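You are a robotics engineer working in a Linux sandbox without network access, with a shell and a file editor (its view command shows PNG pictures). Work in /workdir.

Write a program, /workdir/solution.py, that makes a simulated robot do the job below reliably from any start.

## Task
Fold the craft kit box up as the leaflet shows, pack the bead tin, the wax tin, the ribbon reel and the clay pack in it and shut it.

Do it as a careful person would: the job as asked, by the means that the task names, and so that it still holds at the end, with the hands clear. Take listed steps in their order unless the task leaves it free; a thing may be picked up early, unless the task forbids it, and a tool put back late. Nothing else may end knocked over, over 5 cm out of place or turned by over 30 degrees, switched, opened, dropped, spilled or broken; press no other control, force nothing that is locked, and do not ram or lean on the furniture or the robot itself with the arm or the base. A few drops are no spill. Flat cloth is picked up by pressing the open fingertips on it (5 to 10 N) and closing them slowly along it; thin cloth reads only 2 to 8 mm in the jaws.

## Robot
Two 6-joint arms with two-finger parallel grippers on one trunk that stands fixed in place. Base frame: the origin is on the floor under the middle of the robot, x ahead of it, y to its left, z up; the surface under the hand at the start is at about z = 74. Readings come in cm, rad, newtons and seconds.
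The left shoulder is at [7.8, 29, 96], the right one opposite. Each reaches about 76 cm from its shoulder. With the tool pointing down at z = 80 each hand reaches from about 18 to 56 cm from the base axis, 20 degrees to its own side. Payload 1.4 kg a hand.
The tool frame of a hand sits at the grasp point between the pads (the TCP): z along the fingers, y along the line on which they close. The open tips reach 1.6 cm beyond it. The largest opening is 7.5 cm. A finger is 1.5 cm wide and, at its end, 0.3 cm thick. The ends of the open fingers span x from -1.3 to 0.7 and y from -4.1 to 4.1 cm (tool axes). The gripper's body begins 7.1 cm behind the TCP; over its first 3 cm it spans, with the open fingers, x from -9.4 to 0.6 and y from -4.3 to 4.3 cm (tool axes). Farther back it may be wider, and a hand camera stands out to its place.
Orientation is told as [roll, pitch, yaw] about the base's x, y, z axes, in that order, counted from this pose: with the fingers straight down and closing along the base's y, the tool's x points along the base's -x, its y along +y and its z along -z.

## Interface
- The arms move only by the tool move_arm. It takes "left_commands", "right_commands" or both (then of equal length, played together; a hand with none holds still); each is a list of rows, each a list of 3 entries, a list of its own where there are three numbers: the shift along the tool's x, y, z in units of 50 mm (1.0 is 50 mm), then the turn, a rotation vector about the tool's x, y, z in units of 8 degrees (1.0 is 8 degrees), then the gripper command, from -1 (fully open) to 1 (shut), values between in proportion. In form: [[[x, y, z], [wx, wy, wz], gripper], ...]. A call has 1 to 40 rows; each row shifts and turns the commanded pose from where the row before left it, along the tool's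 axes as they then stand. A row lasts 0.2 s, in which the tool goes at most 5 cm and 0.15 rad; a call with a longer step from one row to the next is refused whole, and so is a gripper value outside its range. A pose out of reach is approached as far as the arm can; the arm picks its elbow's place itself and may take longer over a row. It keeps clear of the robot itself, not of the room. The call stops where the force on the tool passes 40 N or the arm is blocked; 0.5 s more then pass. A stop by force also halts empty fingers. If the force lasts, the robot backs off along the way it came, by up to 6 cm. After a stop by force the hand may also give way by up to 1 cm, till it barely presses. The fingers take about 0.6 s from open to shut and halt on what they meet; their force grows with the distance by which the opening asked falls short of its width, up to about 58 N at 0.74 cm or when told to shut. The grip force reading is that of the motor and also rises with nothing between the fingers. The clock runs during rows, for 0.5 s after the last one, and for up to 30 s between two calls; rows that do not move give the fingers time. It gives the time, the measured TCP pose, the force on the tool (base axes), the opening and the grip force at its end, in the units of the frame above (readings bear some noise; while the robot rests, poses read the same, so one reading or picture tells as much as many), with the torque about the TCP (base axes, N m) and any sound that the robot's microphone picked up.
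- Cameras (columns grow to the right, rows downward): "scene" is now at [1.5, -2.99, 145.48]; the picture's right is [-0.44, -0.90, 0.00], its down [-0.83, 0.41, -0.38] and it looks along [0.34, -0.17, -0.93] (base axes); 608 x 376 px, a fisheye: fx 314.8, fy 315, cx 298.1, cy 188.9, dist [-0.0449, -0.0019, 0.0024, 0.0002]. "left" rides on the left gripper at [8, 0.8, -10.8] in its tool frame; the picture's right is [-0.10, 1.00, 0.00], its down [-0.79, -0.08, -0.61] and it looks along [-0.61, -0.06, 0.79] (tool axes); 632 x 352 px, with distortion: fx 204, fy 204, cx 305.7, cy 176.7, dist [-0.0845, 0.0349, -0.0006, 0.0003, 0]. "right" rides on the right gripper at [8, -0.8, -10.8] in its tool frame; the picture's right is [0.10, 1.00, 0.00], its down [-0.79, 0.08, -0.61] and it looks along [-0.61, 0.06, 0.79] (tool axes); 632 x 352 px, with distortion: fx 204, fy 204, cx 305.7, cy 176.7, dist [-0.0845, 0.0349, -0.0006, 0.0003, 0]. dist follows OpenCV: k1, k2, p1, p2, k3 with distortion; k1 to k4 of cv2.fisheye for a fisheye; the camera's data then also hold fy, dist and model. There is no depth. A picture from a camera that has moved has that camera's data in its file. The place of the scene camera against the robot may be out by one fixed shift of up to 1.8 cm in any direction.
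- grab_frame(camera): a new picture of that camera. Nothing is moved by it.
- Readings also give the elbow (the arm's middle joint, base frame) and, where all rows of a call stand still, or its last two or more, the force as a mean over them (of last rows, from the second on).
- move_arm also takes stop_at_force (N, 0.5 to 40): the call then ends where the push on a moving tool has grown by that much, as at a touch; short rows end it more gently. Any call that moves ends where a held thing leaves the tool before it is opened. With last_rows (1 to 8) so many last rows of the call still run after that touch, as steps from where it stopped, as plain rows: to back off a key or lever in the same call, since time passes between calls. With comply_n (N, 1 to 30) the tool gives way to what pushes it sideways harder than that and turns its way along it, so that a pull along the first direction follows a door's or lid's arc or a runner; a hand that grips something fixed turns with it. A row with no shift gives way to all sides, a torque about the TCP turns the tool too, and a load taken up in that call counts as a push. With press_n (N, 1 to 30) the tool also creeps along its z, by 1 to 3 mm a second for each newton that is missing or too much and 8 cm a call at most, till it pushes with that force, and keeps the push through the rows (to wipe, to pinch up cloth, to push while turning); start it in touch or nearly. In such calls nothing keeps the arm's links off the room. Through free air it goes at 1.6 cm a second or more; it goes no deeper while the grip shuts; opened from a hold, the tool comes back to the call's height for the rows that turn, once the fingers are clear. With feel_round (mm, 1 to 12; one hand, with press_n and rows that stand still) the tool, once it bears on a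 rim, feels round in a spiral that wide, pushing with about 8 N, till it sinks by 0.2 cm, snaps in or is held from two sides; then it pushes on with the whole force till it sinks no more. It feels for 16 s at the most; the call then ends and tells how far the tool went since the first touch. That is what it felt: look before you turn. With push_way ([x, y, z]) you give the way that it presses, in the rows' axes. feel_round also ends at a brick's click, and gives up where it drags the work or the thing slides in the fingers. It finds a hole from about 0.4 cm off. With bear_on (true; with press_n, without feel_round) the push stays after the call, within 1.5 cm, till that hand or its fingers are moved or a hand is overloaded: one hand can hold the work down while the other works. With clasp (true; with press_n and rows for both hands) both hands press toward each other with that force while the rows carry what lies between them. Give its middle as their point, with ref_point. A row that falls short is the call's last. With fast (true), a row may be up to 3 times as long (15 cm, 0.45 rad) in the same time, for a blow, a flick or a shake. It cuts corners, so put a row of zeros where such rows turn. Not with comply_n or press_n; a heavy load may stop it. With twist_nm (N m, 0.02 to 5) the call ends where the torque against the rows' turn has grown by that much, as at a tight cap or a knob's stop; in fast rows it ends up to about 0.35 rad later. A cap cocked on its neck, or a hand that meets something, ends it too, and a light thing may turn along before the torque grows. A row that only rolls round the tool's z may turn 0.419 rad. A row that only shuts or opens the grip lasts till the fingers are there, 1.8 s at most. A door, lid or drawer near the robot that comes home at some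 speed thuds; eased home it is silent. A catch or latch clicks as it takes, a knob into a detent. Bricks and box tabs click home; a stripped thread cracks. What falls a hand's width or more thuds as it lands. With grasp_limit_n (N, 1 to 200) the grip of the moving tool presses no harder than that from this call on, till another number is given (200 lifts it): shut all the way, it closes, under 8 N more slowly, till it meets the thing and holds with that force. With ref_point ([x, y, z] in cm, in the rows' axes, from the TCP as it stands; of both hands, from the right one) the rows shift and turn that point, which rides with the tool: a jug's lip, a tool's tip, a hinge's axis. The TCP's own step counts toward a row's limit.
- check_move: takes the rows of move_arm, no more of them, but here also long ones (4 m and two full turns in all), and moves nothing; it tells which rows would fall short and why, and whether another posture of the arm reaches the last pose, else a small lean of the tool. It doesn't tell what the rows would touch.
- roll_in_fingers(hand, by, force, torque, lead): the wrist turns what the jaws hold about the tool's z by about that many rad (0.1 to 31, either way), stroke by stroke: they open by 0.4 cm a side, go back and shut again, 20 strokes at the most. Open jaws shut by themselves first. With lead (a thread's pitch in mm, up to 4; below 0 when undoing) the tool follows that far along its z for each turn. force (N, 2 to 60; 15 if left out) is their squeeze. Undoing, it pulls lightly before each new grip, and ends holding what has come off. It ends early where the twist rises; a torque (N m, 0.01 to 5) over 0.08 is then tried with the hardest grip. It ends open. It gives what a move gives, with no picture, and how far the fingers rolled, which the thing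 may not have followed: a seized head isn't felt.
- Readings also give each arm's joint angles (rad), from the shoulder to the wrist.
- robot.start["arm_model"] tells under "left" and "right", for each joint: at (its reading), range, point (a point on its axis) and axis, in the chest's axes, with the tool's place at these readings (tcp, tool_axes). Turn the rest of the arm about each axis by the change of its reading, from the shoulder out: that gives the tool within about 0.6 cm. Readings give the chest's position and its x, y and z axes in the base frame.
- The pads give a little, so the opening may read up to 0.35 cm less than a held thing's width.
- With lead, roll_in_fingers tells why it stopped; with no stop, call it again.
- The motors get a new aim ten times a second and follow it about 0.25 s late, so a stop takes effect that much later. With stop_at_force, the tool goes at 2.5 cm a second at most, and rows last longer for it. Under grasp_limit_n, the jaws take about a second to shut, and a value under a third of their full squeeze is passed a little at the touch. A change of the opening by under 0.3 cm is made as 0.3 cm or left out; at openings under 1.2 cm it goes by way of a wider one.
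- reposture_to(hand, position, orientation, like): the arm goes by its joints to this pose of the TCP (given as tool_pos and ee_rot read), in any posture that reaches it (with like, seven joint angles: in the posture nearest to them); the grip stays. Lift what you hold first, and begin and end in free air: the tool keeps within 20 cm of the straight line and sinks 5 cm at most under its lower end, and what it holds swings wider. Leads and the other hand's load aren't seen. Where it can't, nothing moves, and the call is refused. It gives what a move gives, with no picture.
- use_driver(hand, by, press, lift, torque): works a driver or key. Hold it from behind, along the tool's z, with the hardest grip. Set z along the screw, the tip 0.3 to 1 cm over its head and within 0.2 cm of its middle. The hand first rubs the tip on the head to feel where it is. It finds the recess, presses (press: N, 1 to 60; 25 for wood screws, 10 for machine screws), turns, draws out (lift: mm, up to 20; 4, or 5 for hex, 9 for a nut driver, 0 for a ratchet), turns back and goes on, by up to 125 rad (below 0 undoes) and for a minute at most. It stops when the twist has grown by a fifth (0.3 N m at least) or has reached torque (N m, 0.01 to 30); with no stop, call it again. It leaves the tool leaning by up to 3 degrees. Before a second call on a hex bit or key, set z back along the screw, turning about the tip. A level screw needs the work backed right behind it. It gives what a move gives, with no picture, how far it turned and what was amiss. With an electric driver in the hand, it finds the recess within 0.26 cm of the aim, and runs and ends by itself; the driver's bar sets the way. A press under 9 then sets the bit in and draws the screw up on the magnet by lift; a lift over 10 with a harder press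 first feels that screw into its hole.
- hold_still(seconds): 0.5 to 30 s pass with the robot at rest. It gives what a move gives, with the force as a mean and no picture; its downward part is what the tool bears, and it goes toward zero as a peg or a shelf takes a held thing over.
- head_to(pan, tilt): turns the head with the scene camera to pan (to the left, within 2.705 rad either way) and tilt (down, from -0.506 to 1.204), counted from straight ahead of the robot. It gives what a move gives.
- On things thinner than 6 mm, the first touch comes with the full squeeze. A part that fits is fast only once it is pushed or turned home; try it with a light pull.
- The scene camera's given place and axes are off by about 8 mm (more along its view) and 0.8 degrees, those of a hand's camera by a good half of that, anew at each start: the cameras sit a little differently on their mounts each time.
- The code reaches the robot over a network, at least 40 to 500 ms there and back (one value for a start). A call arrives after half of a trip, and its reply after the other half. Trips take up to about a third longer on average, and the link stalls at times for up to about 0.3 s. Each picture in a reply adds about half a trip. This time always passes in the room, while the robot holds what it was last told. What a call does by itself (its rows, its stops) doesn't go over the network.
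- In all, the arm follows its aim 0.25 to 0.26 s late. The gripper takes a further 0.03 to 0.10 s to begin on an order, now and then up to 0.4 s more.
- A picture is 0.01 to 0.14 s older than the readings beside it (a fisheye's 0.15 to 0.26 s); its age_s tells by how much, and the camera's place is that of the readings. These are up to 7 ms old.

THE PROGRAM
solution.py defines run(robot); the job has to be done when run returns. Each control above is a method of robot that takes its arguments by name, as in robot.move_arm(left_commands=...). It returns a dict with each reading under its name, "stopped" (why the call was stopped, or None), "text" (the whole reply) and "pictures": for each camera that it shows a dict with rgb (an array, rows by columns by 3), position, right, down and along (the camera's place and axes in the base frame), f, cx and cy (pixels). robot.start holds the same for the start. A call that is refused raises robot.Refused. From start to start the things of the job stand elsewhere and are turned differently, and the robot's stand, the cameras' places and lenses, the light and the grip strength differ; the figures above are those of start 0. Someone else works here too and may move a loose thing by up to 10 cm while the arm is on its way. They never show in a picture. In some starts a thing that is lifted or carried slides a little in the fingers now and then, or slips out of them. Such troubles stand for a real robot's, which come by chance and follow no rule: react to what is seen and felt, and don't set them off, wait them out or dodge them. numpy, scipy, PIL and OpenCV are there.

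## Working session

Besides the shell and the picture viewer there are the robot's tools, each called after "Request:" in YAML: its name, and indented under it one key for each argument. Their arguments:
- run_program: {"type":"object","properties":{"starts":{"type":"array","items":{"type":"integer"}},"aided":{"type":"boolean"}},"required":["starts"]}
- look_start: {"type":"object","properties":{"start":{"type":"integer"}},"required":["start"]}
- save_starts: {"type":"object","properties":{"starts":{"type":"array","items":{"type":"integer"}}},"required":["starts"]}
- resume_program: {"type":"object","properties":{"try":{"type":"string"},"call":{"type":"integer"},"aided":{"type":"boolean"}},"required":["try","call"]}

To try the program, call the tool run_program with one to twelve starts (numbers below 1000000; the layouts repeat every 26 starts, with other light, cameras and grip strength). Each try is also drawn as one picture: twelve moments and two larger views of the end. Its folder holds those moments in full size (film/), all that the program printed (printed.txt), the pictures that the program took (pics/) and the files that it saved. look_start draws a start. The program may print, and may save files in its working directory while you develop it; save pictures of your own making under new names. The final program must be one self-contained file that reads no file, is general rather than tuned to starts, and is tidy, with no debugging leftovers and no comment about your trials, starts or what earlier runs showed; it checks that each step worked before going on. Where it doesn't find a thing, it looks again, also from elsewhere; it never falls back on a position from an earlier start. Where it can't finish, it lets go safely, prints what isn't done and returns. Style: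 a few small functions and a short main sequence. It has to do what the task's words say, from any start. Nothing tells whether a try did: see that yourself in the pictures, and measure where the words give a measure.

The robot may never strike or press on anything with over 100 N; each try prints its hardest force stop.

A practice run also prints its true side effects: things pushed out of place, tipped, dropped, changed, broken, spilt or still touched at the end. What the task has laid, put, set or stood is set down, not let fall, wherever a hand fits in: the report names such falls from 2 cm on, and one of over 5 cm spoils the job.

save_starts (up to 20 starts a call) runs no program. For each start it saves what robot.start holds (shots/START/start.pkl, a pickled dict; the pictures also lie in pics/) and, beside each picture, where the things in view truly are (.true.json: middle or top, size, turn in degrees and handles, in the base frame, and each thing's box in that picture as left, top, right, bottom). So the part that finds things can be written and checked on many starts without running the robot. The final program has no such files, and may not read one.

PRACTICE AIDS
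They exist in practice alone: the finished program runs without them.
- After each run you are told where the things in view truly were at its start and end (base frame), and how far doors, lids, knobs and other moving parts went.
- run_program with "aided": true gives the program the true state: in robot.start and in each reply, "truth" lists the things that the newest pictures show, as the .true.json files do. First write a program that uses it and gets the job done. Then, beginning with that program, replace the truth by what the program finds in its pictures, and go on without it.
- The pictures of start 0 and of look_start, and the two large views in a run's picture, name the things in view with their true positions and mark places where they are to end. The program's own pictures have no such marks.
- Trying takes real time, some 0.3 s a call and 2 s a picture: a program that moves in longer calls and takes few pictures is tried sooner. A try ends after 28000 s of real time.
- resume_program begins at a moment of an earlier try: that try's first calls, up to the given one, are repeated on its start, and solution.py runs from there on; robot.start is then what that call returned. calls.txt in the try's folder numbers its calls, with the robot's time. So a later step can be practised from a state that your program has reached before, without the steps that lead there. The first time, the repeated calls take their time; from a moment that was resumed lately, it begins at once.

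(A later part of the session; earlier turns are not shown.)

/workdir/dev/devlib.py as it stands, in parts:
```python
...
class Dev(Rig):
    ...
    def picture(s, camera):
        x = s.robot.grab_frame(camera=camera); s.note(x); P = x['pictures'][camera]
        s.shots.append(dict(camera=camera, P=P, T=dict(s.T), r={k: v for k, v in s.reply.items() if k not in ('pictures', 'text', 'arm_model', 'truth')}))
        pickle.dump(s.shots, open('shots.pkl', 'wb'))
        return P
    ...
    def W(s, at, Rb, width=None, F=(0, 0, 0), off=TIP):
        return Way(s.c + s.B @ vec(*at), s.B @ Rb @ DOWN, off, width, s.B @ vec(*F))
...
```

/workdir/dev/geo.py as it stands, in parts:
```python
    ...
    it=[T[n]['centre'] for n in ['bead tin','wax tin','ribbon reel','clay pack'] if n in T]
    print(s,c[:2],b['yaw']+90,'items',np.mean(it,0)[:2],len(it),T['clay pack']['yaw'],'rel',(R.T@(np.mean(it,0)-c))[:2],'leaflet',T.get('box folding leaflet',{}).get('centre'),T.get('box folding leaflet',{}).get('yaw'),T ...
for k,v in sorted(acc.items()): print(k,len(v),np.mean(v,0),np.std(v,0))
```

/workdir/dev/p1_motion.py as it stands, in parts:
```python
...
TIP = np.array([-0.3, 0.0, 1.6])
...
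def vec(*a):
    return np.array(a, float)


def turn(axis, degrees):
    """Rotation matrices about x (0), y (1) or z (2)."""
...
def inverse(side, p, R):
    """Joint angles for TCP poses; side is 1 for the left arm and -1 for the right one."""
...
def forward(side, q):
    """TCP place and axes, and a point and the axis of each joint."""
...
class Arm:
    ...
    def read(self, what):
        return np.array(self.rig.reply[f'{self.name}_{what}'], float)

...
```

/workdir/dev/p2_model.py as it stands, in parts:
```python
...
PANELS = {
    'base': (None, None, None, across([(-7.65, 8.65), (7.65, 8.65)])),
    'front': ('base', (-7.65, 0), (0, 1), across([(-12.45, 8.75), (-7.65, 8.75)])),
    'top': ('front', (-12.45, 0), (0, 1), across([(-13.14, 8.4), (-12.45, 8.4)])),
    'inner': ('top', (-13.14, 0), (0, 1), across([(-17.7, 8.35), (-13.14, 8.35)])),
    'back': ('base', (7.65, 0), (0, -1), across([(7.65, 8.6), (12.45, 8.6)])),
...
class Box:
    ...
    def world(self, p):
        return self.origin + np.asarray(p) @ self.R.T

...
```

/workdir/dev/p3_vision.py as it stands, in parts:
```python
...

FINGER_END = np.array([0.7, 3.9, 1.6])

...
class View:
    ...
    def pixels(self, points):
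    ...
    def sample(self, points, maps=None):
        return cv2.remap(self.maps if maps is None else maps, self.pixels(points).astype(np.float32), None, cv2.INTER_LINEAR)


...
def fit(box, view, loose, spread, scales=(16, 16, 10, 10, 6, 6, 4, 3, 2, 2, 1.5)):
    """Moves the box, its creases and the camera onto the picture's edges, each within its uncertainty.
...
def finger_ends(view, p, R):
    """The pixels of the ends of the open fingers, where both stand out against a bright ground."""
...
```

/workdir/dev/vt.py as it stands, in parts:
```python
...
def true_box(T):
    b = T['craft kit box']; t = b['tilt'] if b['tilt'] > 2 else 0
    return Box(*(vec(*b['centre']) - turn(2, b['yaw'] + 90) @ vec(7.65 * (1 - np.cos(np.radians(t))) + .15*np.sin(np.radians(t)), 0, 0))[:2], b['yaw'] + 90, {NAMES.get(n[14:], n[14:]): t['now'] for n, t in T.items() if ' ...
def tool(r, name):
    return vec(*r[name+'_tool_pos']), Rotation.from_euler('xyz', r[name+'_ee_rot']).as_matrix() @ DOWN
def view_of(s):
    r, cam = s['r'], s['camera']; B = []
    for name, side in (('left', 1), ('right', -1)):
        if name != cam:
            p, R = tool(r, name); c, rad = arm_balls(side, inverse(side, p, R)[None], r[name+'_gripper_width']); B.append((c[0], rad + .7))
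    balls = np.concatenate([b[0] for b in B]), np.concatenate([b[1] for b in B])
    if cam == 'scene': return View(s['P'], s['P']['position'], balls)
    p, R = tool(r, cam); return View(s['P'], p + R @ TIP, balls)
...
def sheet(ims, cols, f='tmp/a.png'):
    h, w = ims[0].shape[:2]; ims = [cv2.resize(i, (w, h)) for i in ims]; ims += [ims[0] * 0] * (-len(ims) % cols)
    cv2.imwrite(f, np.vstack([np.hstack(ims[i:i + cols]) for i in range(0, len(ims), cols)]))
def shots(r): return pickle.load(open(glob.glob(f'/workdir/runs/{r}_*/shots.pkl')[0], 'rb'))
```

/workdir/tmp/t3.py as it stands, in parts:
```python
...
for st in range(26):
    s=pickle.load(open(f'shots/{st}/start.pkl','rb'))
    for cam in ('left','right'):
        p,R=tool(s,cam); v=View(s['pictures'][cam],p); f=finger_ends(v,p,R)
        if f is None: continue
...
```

```bash
cd /workdir; sed -i 's/FINGER_END = np.array(\[0.7, 3.9, 1.6\])/FINGER_END = np.array([0.68, 3.93, 1.6])/' dev/p3_vision.py
cat > tmp/t4.py <<'E'
exec(open('dev/vt.py').read())
np.set_printoptions(precision=2)
from scipy.optimize import least_squares
out={}
for st in (0,2,4,5,7,8):
  S=pickle.load(open(f'runs/047_start{st}/shots.pkl','rb'))
  for cam,side in (('left',1),('right',-1)):
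    ss=[s for s in S if s['camera']==cam]
    if st==8 and cam=='right': continue
    F=[finger_ends(view_of(s),*tool(s['r'],cam)) for s in ss]; F=np.median([f for f in F if f is not None],0)
    v=view_of(ss[0]); p,R=tool(ss[0]['r'],cam)
    m=least_squares(lambda m:(v.pixels(p+(FINGER_END*[[1,-1,1],[1,1,1]]-m)@R.T)-F).ravel(),[0,0,0]).x
    rows=[]
    for s in ss:
        p,R=tool(s['r'],cam); s['P']=dict(s['P'],position=s['P']['position']+R@m); v=view_of(s)
        b2,sup,left=fit(true_box(s['T']),v,{},[.9]*3+[4]*3, (24,24,16,16,10,10,6,6,4,3,2,2,1.5))
        rows.append((p,R,v.error.copy(),sup,s['r'][cam+'_joint angles']))
    out[st,side]=rows; print(st,cam,m,np.mean([r[2] for r in rows],0),np.std([r[2] for r in rows],0))
pickle.dump(out,open('tmp/err.pkl','wb'))
E
python3 tmp/t4.py
cat > tmp/t5.py <<'E'
exec(open('dev/vt.py').read())
np.set_printoptions(precision=2)
out=pickle.load(open('tmp/err.pkl','rb')); W=vec(1,1,1,.3,.3,.3)
def design(side,p,R,mode):
    q=inverse(side,p,R); _,_,pts,ax=forward(side,q); tip=p+R@TIP
    J=np.vstack([np.radians(np.cross(ax,tip-pts)).T,ax.T]); c=[]
    if 'j' in mode: c.append(J)
    if 'b' in mode: c.append(np.vstack([np.hstack([np.eye(3),np.radians(np.cross(np.eye(3),tip-pts[0])).T]),np.hstack([np.zeros((3,3)),np.eye(3)])]))
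    if 't' in mode: c.append(np.block([[R,np.zeros((3,3))],[np.zeros((3,3)),R]]))
    if 'w' in mode: c.append(np.eye(6))
    return np.hstack(c)
for mode in ('w','t','j','wt','jw','jt','jwt'):
    res=[]
    for (st,side),rows in out.items():
        A=np.array([design(side,r[0],r[1],mode) for r in rows])*W[:,None]; y=np.array([r[2] for r in rows])*W
        for i in range(len(rows)):
            k=np.arange(len(rows))!=i; a=A[k].reshape(-1,A.shape[2]); x=np.linalg.solve(a.T@a+.02*np.eye(a.shape[1]),a.T@y[k].ravel()); res.append((y[i]-A[i]@x)/W)
        if mode=='j': print(st,side,x)
    print(mode,np.std(res,0),1.48*np.median(np.abs(res),0))
E
python3 tmp/t5.py
```

```text
0 left [-0.54  0.24  0.41] [ 0.17  0.38 -0.12  0.42  2.06  3.19] [0.18 0.36 0.2  0.85 0.96 0.32]
0 right [-0.09 -0.08  0.03] [ 0.24 -0.49 -0.24 -1.21  1.04  0.28] [0.21 0.19 0.2  0.43 0.35 0.34]
2 left [-0.1   0.16  0.19] [ 0.26  0.25  0.05  0.73 -0.    0.14] [0.15 0.2  0.14 0.32 0.25 0.25]
2 right [-0.58  0.45 -0.11] [ 0.24 -0.55 -0.41 -1.29  0.97  3.1 ] [0.23 0.35 0.33 1.6  1.11 0.45]
4 left [ 0.69 -0.55 -0.7 ] [ 0.06 -0.15  0.46 -0.19 -1.94 -0.1 ] [0.16 0.26 0.13 0.89 0.4  0.23]
4 right [ 0.01 -0.28  0.25] [ 0.64 -0.85 -0.57 -3.4  -0.26  1.18] [0.24 0.22 0.2  0.89 0.49 0.43]
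5 left [-0.03  0.29 -0.81] [0.27 0.25 0.04 1.82 0.01 1.64] [0.21 0.19 0.2  0.6  1.18 0.37]
5 right [ 0.25 -0.19  0.23] [ 0.48 -1.04 -0.61 -2.58  1.09 -3.62] [0.21 0.36 0.22 0.79 0.95 0.26]
7 left [-0.26 -0.17  0.85] [ 0.17 -0.08  0.39  0.47 -1.81 -0.62] [0.17 0.24 0.16 0.78 0.29 0.32]
7 right [ 0.   -0.29 -0.26] [ 0.28 -0.35 -0.26 -1.53  0.19  3.88] [0.29 0.2  0.24 1.29 0.66 0.38]
8 left [ 0.13 -0.22 -0.13] [ 0.08  0.02  0.17 -1.28  0.27 -0.29] [0.09 0.2  0.17 0.2  0.7  0.4 ]
w [0.22 0.28 0.22 0.95 0.8  0.38] [0.22 0.25 0.21 0.62 0.69 0.38]
t [0.3  0.52 0.25 1.44 1.1  0.51] [0.29 0.37 0.23 1.38 1.38 0.44]
0 1 [-0.61  1.17 -1.45  2.11  0.49  2.71]
0 -1 [-0.6   0.81 -1.06  1.57 -0.26 -0.72]
2 1 [-0.32  0.23 -0.38  0.38  0.46 -0.24]
2 -1 [-0.9   1.19 -1.49  1.96 -1.43 -3.92]
4 1 [ 0.23 -1.32  0.9  -1.31  0.21  0.02]
4 -1 [-0.44  1.47 -1.87  2.43  1.73 -2.21]
5 1 [ 0.48  0.39 -0.8   0.85  2.42  1.71]
5 -1 [-0.7   0.96 -0.72  1.94  1.56  2.73]
7 1 [ 0.42 -1.01  0.53 -1.04  0.82 -0.39]
7 -1 [-0.46  1.14 -1.63  1.7  -0.67 -4.46]
8 1 [-0.69 -0.22  0.01 -0.11 -1.55 -0.49]
j [0.23 0.28 0.21 0.48 0.44 0.32] [0.23 0.3  0.19 0.44 0.49 0.3 ]
wt [0.19 0.27 0.22 0.72 0.62 0.38] [0.22 0.26 0.22 0.55 0.54 0.4 ]
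jw [0.18 0.17 0.18 0.46 0.4  0.31] [0.15 0.17 0.16 0.34 0.34 0.3 ]
jt [0.24 0.27 0.18 0.5  0.45 0.32] [0.27 0.24 0.18 0.44 0.38 0.31]
jwt [0.16 0.17 0.19 0.48 0.41 0.31] [0.13 0.16 0.17 0.35 0.29 0.29]
```

```bash
cd /workdir; cat > tmp/t6.py <<'E'
exec(open('dev/vt.py').read())
ims=[]; LAY={}
for st in range(26):
    s=pickle.load(open(f'shots/{st}/start.pkl','rb')); T={}
    for f in glob.glob(f'shots/{st}/pics/*.true.json'):
        for t in json.load(open(f))['things']: T[t['name']]=t
    v=view_of(dict(r=s,camera='scene',P=s['pictures']['scene'])); b=true_box(T)
    fit(b,v,{},[1.3]*3+[1]*3)
    k=3; X,Y=np.meshgrid(np.arange(90,5,-1/k),np.arange(70,-50,-1/k),indexing='ij')
    im=v.sample(np.dstack([X,Y,X*0+74]),v.picture['rgb'][...,::-1].copy())
    px=lambda p:np.round(np.array([(70-p[...,1])*k,(90-p[...,0])*k]).T).astype(np.int32)
    for n in PANELS: cv2.polylines(im,[px(b.world(np.pad(PANELS[n][3],((0,0),(0,1)))))],True,(255,0,0))
    for n in ('supplies tray','box folding leaflet'):
        if n in T:
            t=T[n]; c=vec(*t['centre'])+(np.array([[1,1,0],[1,-1,0],[-1,-1,0],[-1,1,0]])*t['size']/2)@turn(2,t['yaw']).T
            cv2.polylines(im,[px(c)],True,(0,0,255))
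    for x in range(10,90,10):
        for y in range(-40,70,10): cv2.circle(im,tuple(int(a) for a in px(vec(x,y))),1+(y==0),(0,255,0),-1)
    cv2.putText(im,str(st),(5,20),0,.7,(0,255,0),2); ims.append(im)
    l=T.get('box folding leaflet'); LAY[st]=T
    print(st,[round(x) for x in (b.x,b.y,b.yaw)],[round(x) for x in T['supplies tray']['centre'][:2]],l and (l['centre'],l['size'],l['yaw']))
sheet(ims,5); pickle.dump(LAY,open('tmp/lay.pkl','wb'))
E
python3 tmp/t6.py
```

```text
0 [38, 17, -8] [53, -16] NoneTraceback (most recent call last):
  File "/workdir/tmp/t6.py", line 21, in <module>
    print(st,[round(x) for x in (b.x,b.y,b.yaw)],[round(x) for x in T['supplies tray']['centre'][:2]],l and (l['centre'],l['size'],l['yaw']))
                                                                    ~^^^^^^^^^^^^^^^^^
KeyError: 'supplies tray'
```

View /workdir/tmp/a.png

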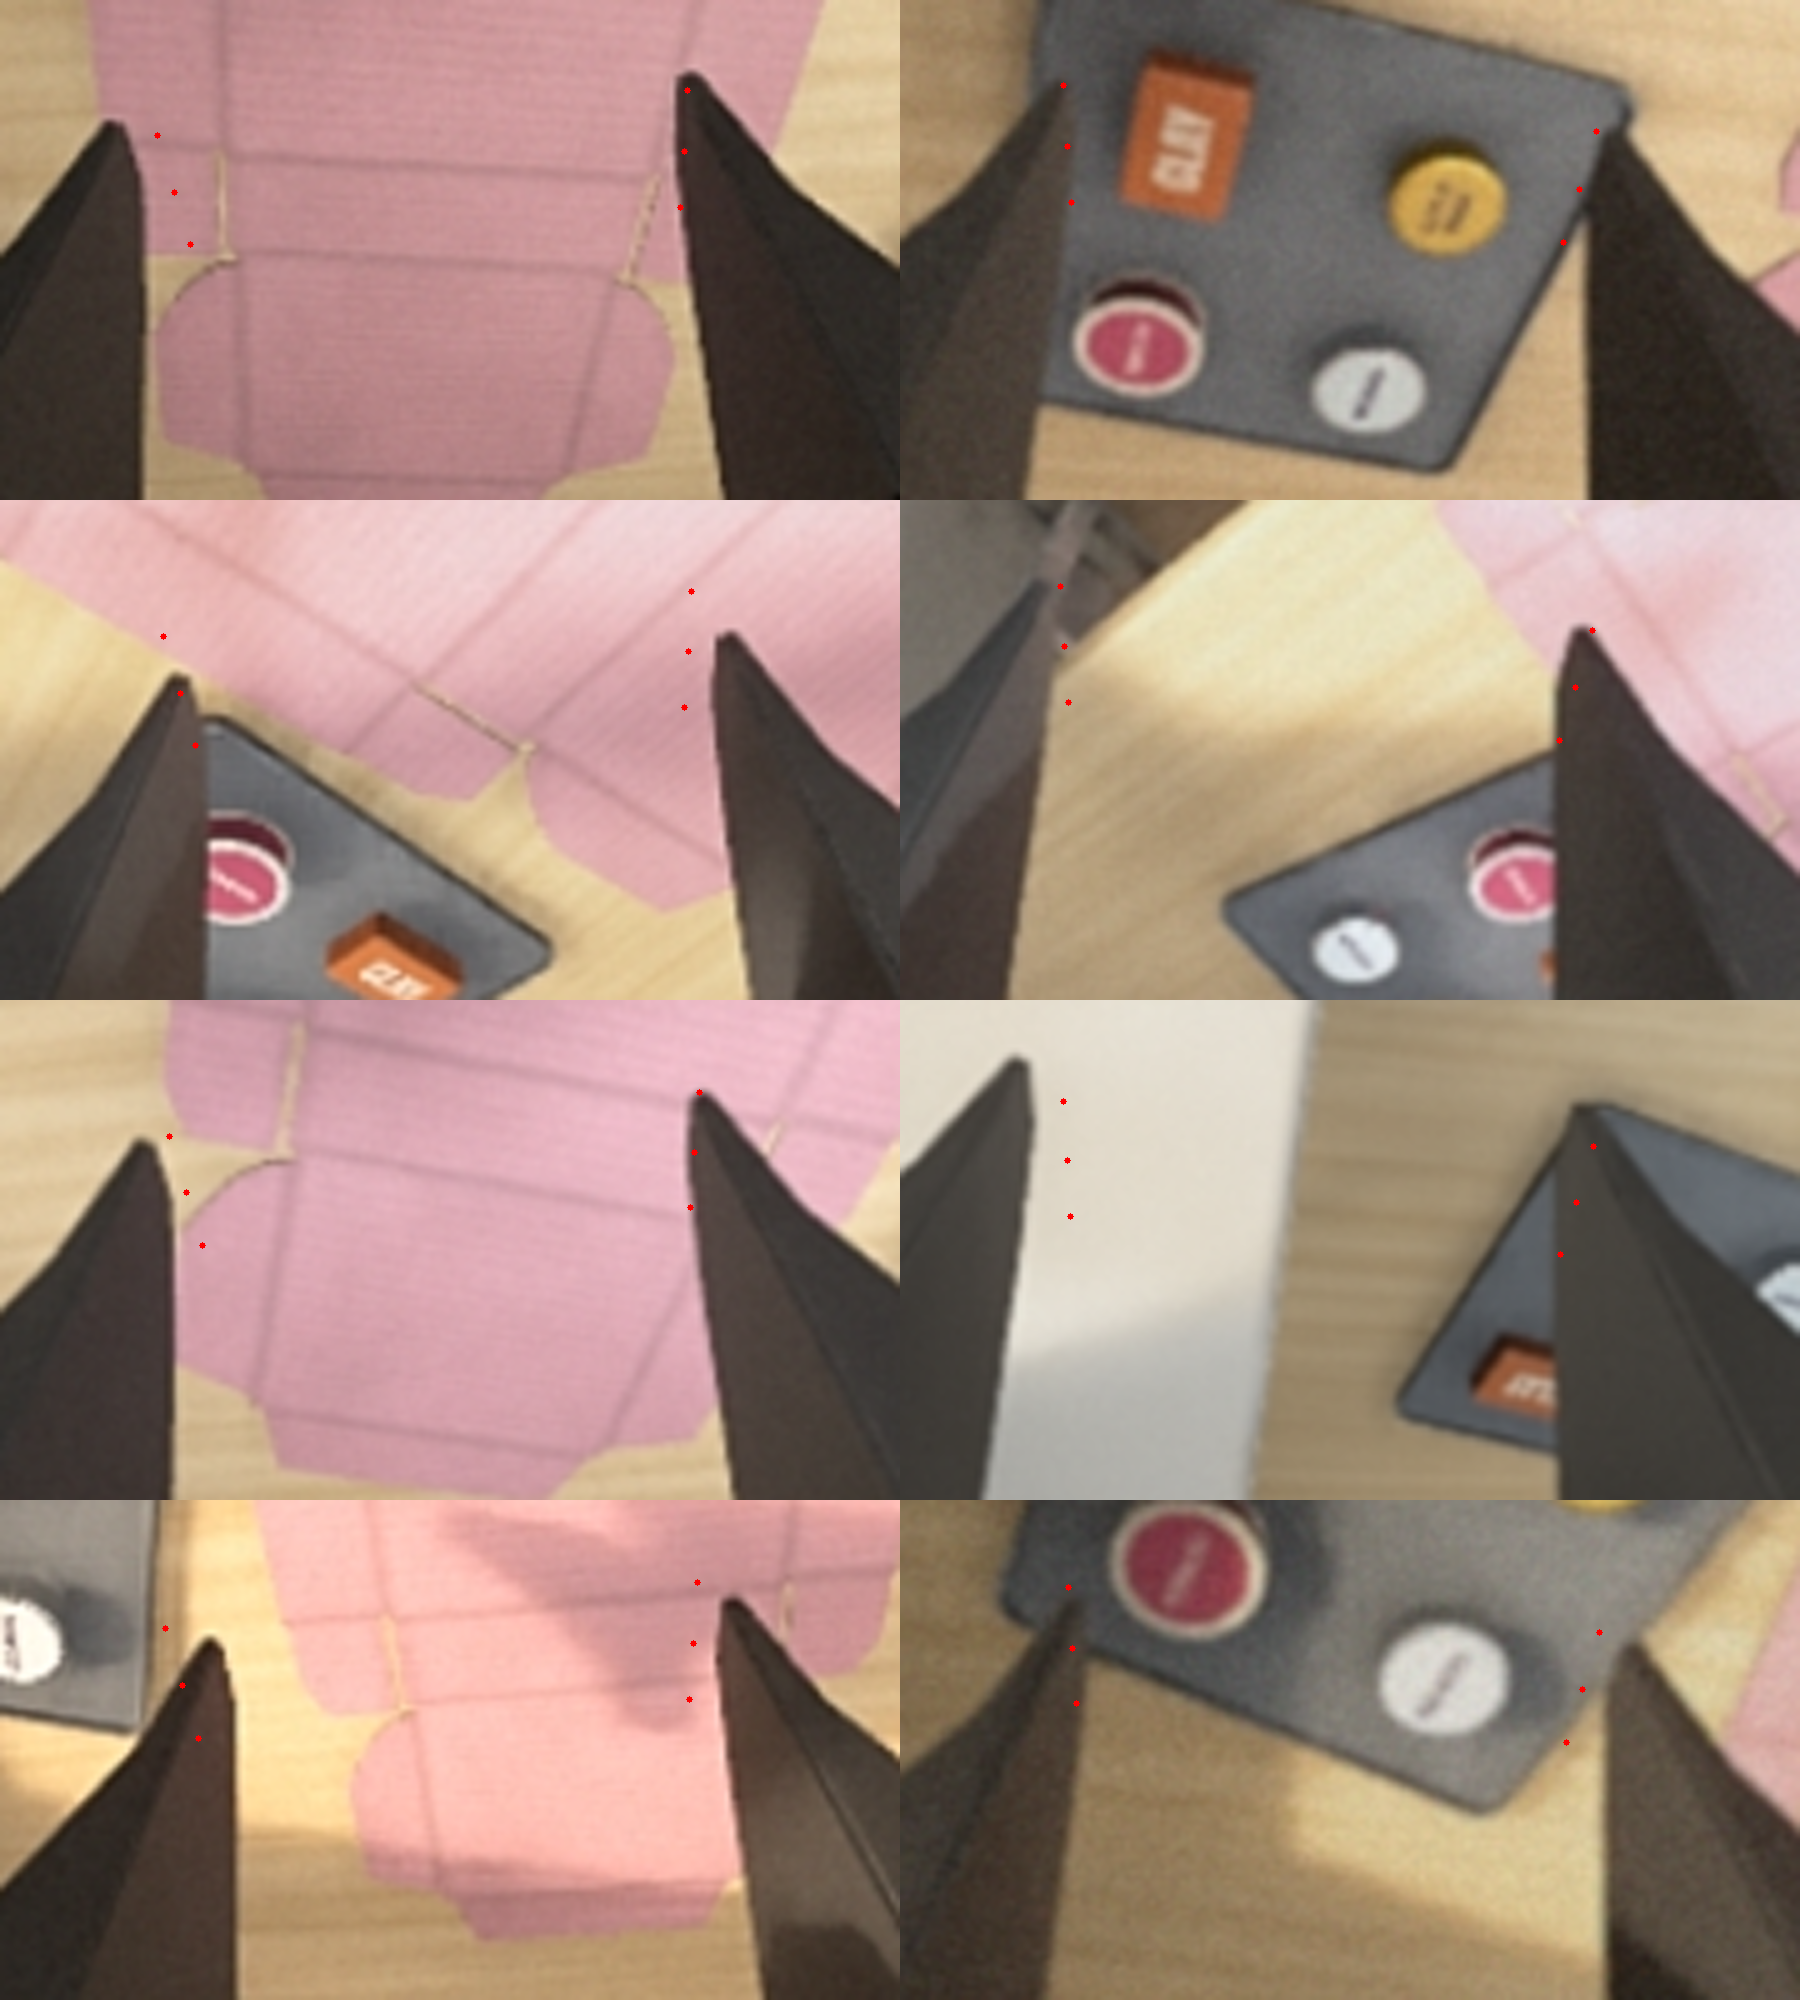

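```bash
cd /workdir; python3 - <<'E'
s=open('tmp/t6.py').read()
s=s.replace("    fit(b,v","""    if 'supplies tray' not in T:
        a=[T[n] for n in ('bead tin','wax tin','ribbon reel','clay pack') if n in T]
        pr=[(x,y) for x in a for y in a if np.linalg.norm(vec(*x['centre'])-y['centre'])>12]
        if pr: T['supplies tray']=dict(centre=list((vec(*pr[0][0]['centre'])+pr[0][1]['centre'])/2),size=[21,21,1],yaw=a[0]['yaw'])
    fit(b,v""").replace("T['supplies tray']['centre'][:2]],l","T.get('supplies tray',{'centre':[0,0]})['centre'][:2]],l")
open('tmp/t6.py','w').write(s)
E
python3 tmp/t6.py && echo ok
```

```text
0 [38, 17, -8] [53, -16] None
1 [33, 11, 43] [59, 0] None
2 [35, 14, -19] [48, -27] None
3 [30, 14, 48] [61, -10] None
4 [38, 19, 0] [37, -9] None
5 [40, 16, 9] [48, -18] None
6 [34, 19, 53] [62, -1] None
7 [35, 19, -8] [48, -19] None
8 [45, 18, -37] [54, -20] None
9 [35, 17, 2] [39, -13] None
10 [41, 20, -33] [41, -16] None
11 [36, 20, -13] [37, -12] None
12 [42, 12, 9] [34, -20] None
13 [33, 12, -1] [48, -22] None
14 [35, 8, 69] [62, -1] None
15 [39, 17, 29] [62, -6] None
16 [37, 17, -33] [47, -20] None
17 [40, 12, 8] [47, -27] None
18 [32, 16, -14] [40, -14] None
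19 [48, 22, -2] [54, -11] None
20 [40, 16, 59] [65, -1] None
21 [42, 21, 38] [57, -4] None
22 [33, 11, 5] [48, -22] None
23 [32, 20, -13] [38, -16] None
24 [40, 20, -15] [41, -15] None
25 [29, 15, 4] [38, -13] None
ok
```

View /workdir/tmp/a.png

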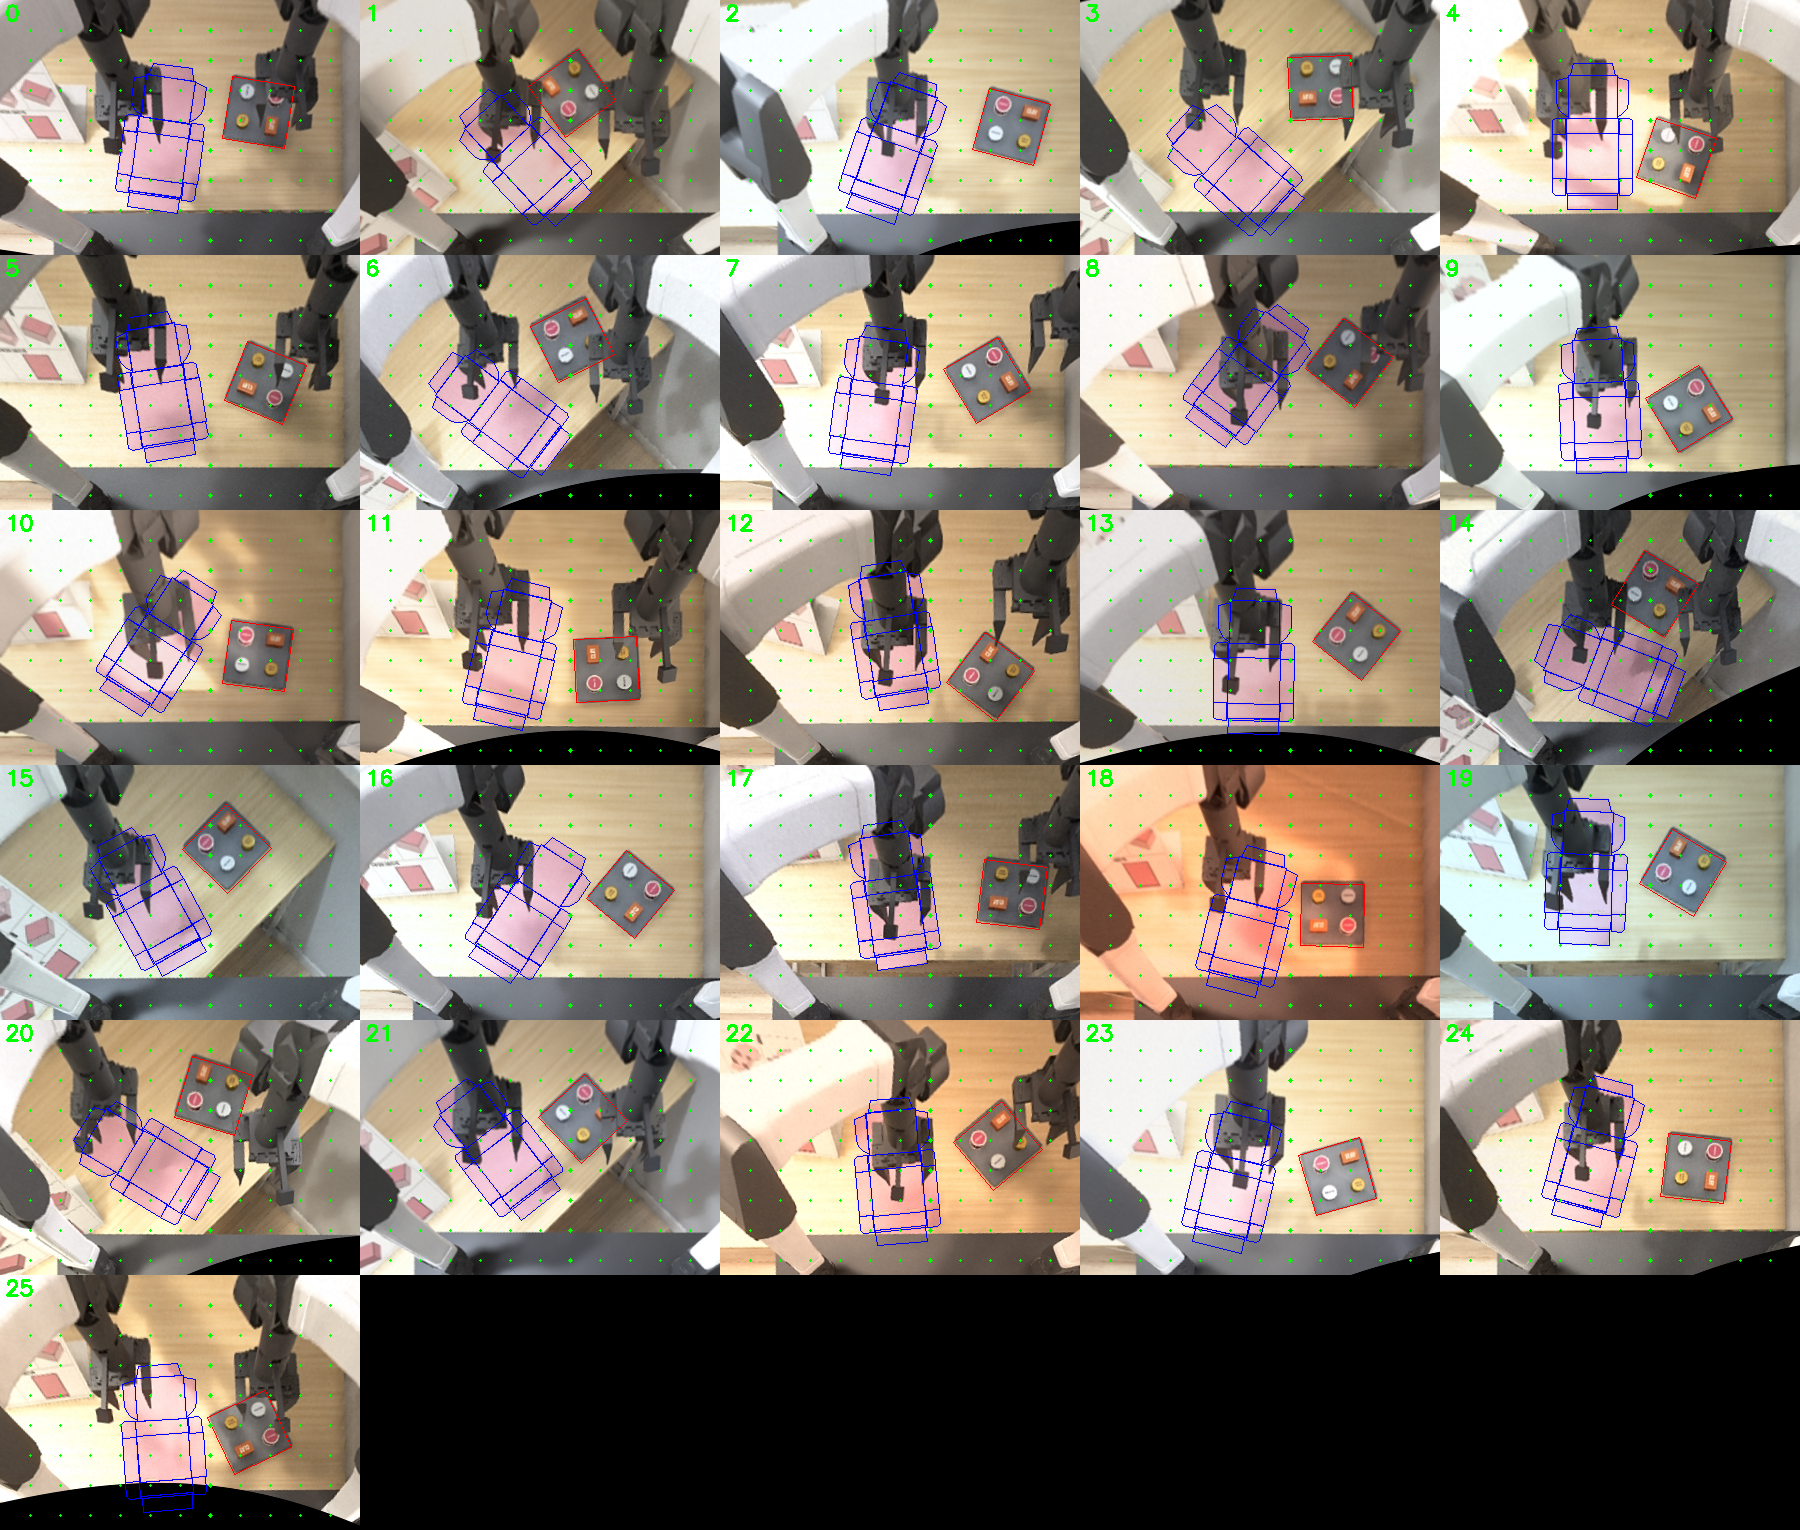

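```bash
cd /workdir
cat > tmp/t7.py <<'E'
exec(open('dev/vt.py').read())
ims=[]
for st in (0,2,4,5,7,8):
    S=pickle.load(open(f'runs/047_start{st}/shots.pkl','rb')); ims.append(S[3]['P']['rgb'][...,::-1]); print(st,S[-1]['T'].get('box folding leaflet'))
sheet(ims,3)
E
python3 tmp/t7.py; grep -n "" runs/047_start8/calls.txt | sed -n '38,50p' | cut -c1-160
```

```text
0 None
2 {'name': 'box folding leaflet', 'centre': [51.3, 51.6, 87.3], 'size': [42.0, 19.3, 26.5], 'yaw': -87.0, 'tilt': 0, 'foot_top_z': [74.0, 100.5]}
4 None
5 None
7 None
8 None
38:38 68.2 s move_arm
39:39 68.5 s grab_frame
40:40 72.4 s move_arm
41:41 72.7 s grab_frame
42:42 74.2 s move_arm
43:43 74.5 s grab_frame
44:44 80.7 s move_arm
45:45 81.0 s grab_frame
46:46 82.6 s move_arm
47:47 82.9 s grab_frame
48:48 86.2 s move_arm
49:49 86.5 s grab_frame
50:50 88.3 s move_arm
```

View /workdir/tmp/a.png

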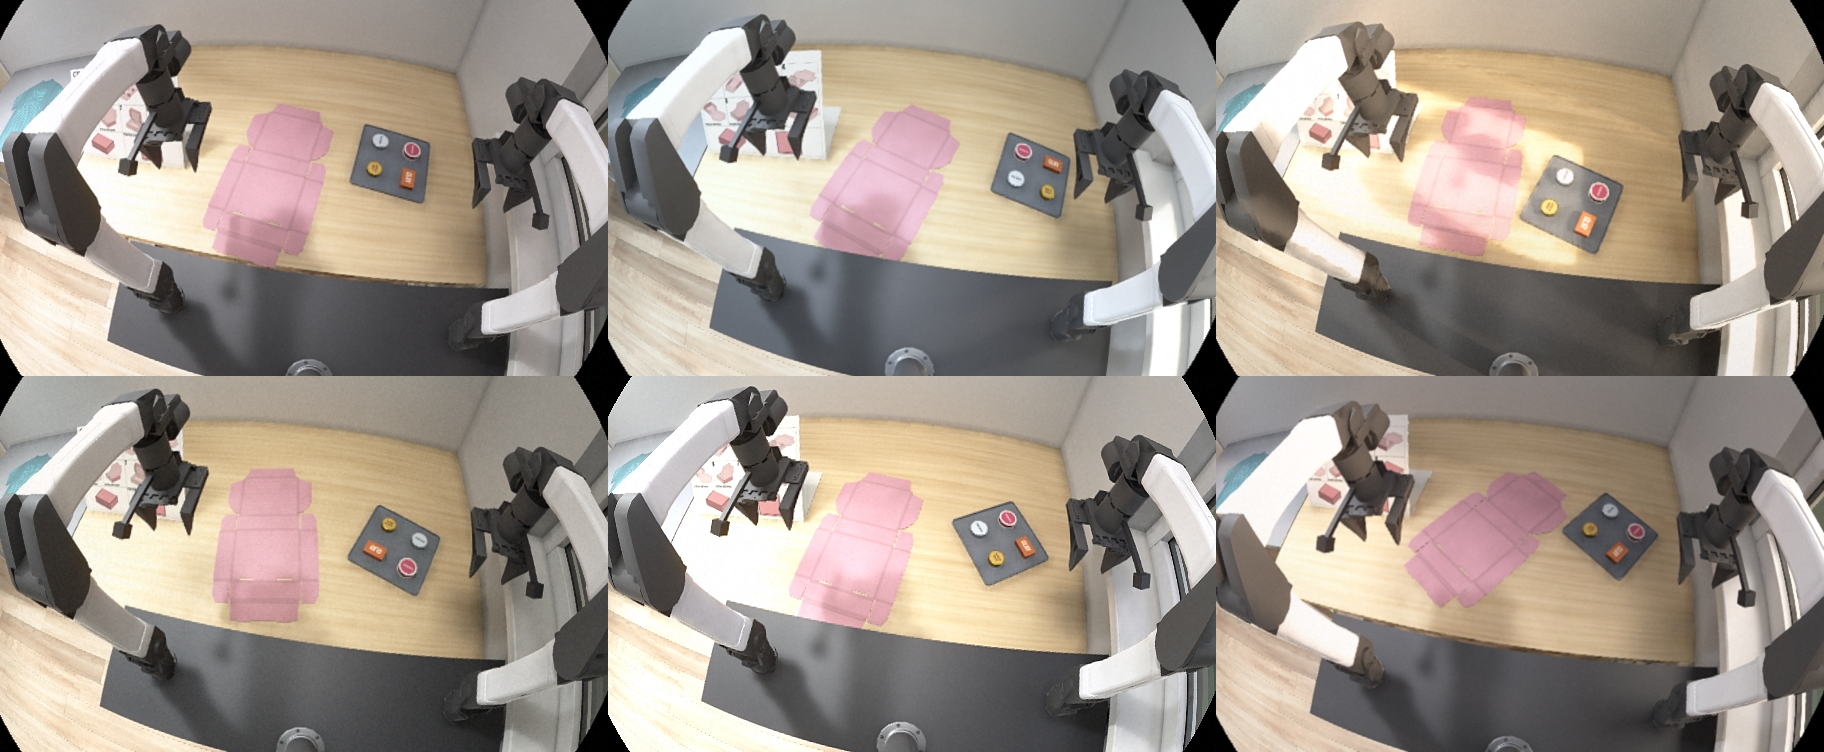

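```bash
cd /workdir; cat > tmp/t8.py <<'E'
exec(open('dev/vt.py').read())
S=pickle.load(open(f'runs/047_start2/shots.pkl','rb')); ims=[]
c=vec(51.3,51.6,74); Rl=turn(2,3); k=12
A,B=np.meshgrid(np.arange(24,-24,-1/k),np.arange(30,-2,-1/k))
def face(a,b): return c+np.stack([-9.65+b*9.65/28.2,a,b*26.5/28.2],-1)@Rl.T
best=[]
for i,s in enumerate(S):
    if s['camera']=='right': continue
    v=view_of(s); fit(true_box(s['T']),v,{},[1.3]*3+[1]*3 if s['camera']=='scene' else [.9]*3+[4]*3)
    im=v.sample(face(A,B),v.picture['rgb'][...,::-1].copy())
    best.append(((v.sample(face(A,B))[...,2]>.5).mean(),i,im))
for _,i,im in sorted(best,key=lambda x:-x[0])[:6]:
    for a in range(-20,21,5):
        for b in range(0,30,5): cv2.circle(im,((24-a)*k,(30-b)*k),2+(a==0),(255,0,0),-1)
    cv2.putText(im,str(i),(5,20),0,.7,(0,255,0),2); ims.append(im)
sheet(ims,3)
E
python3 tmp/t8.py
```

```text
(no output)
```

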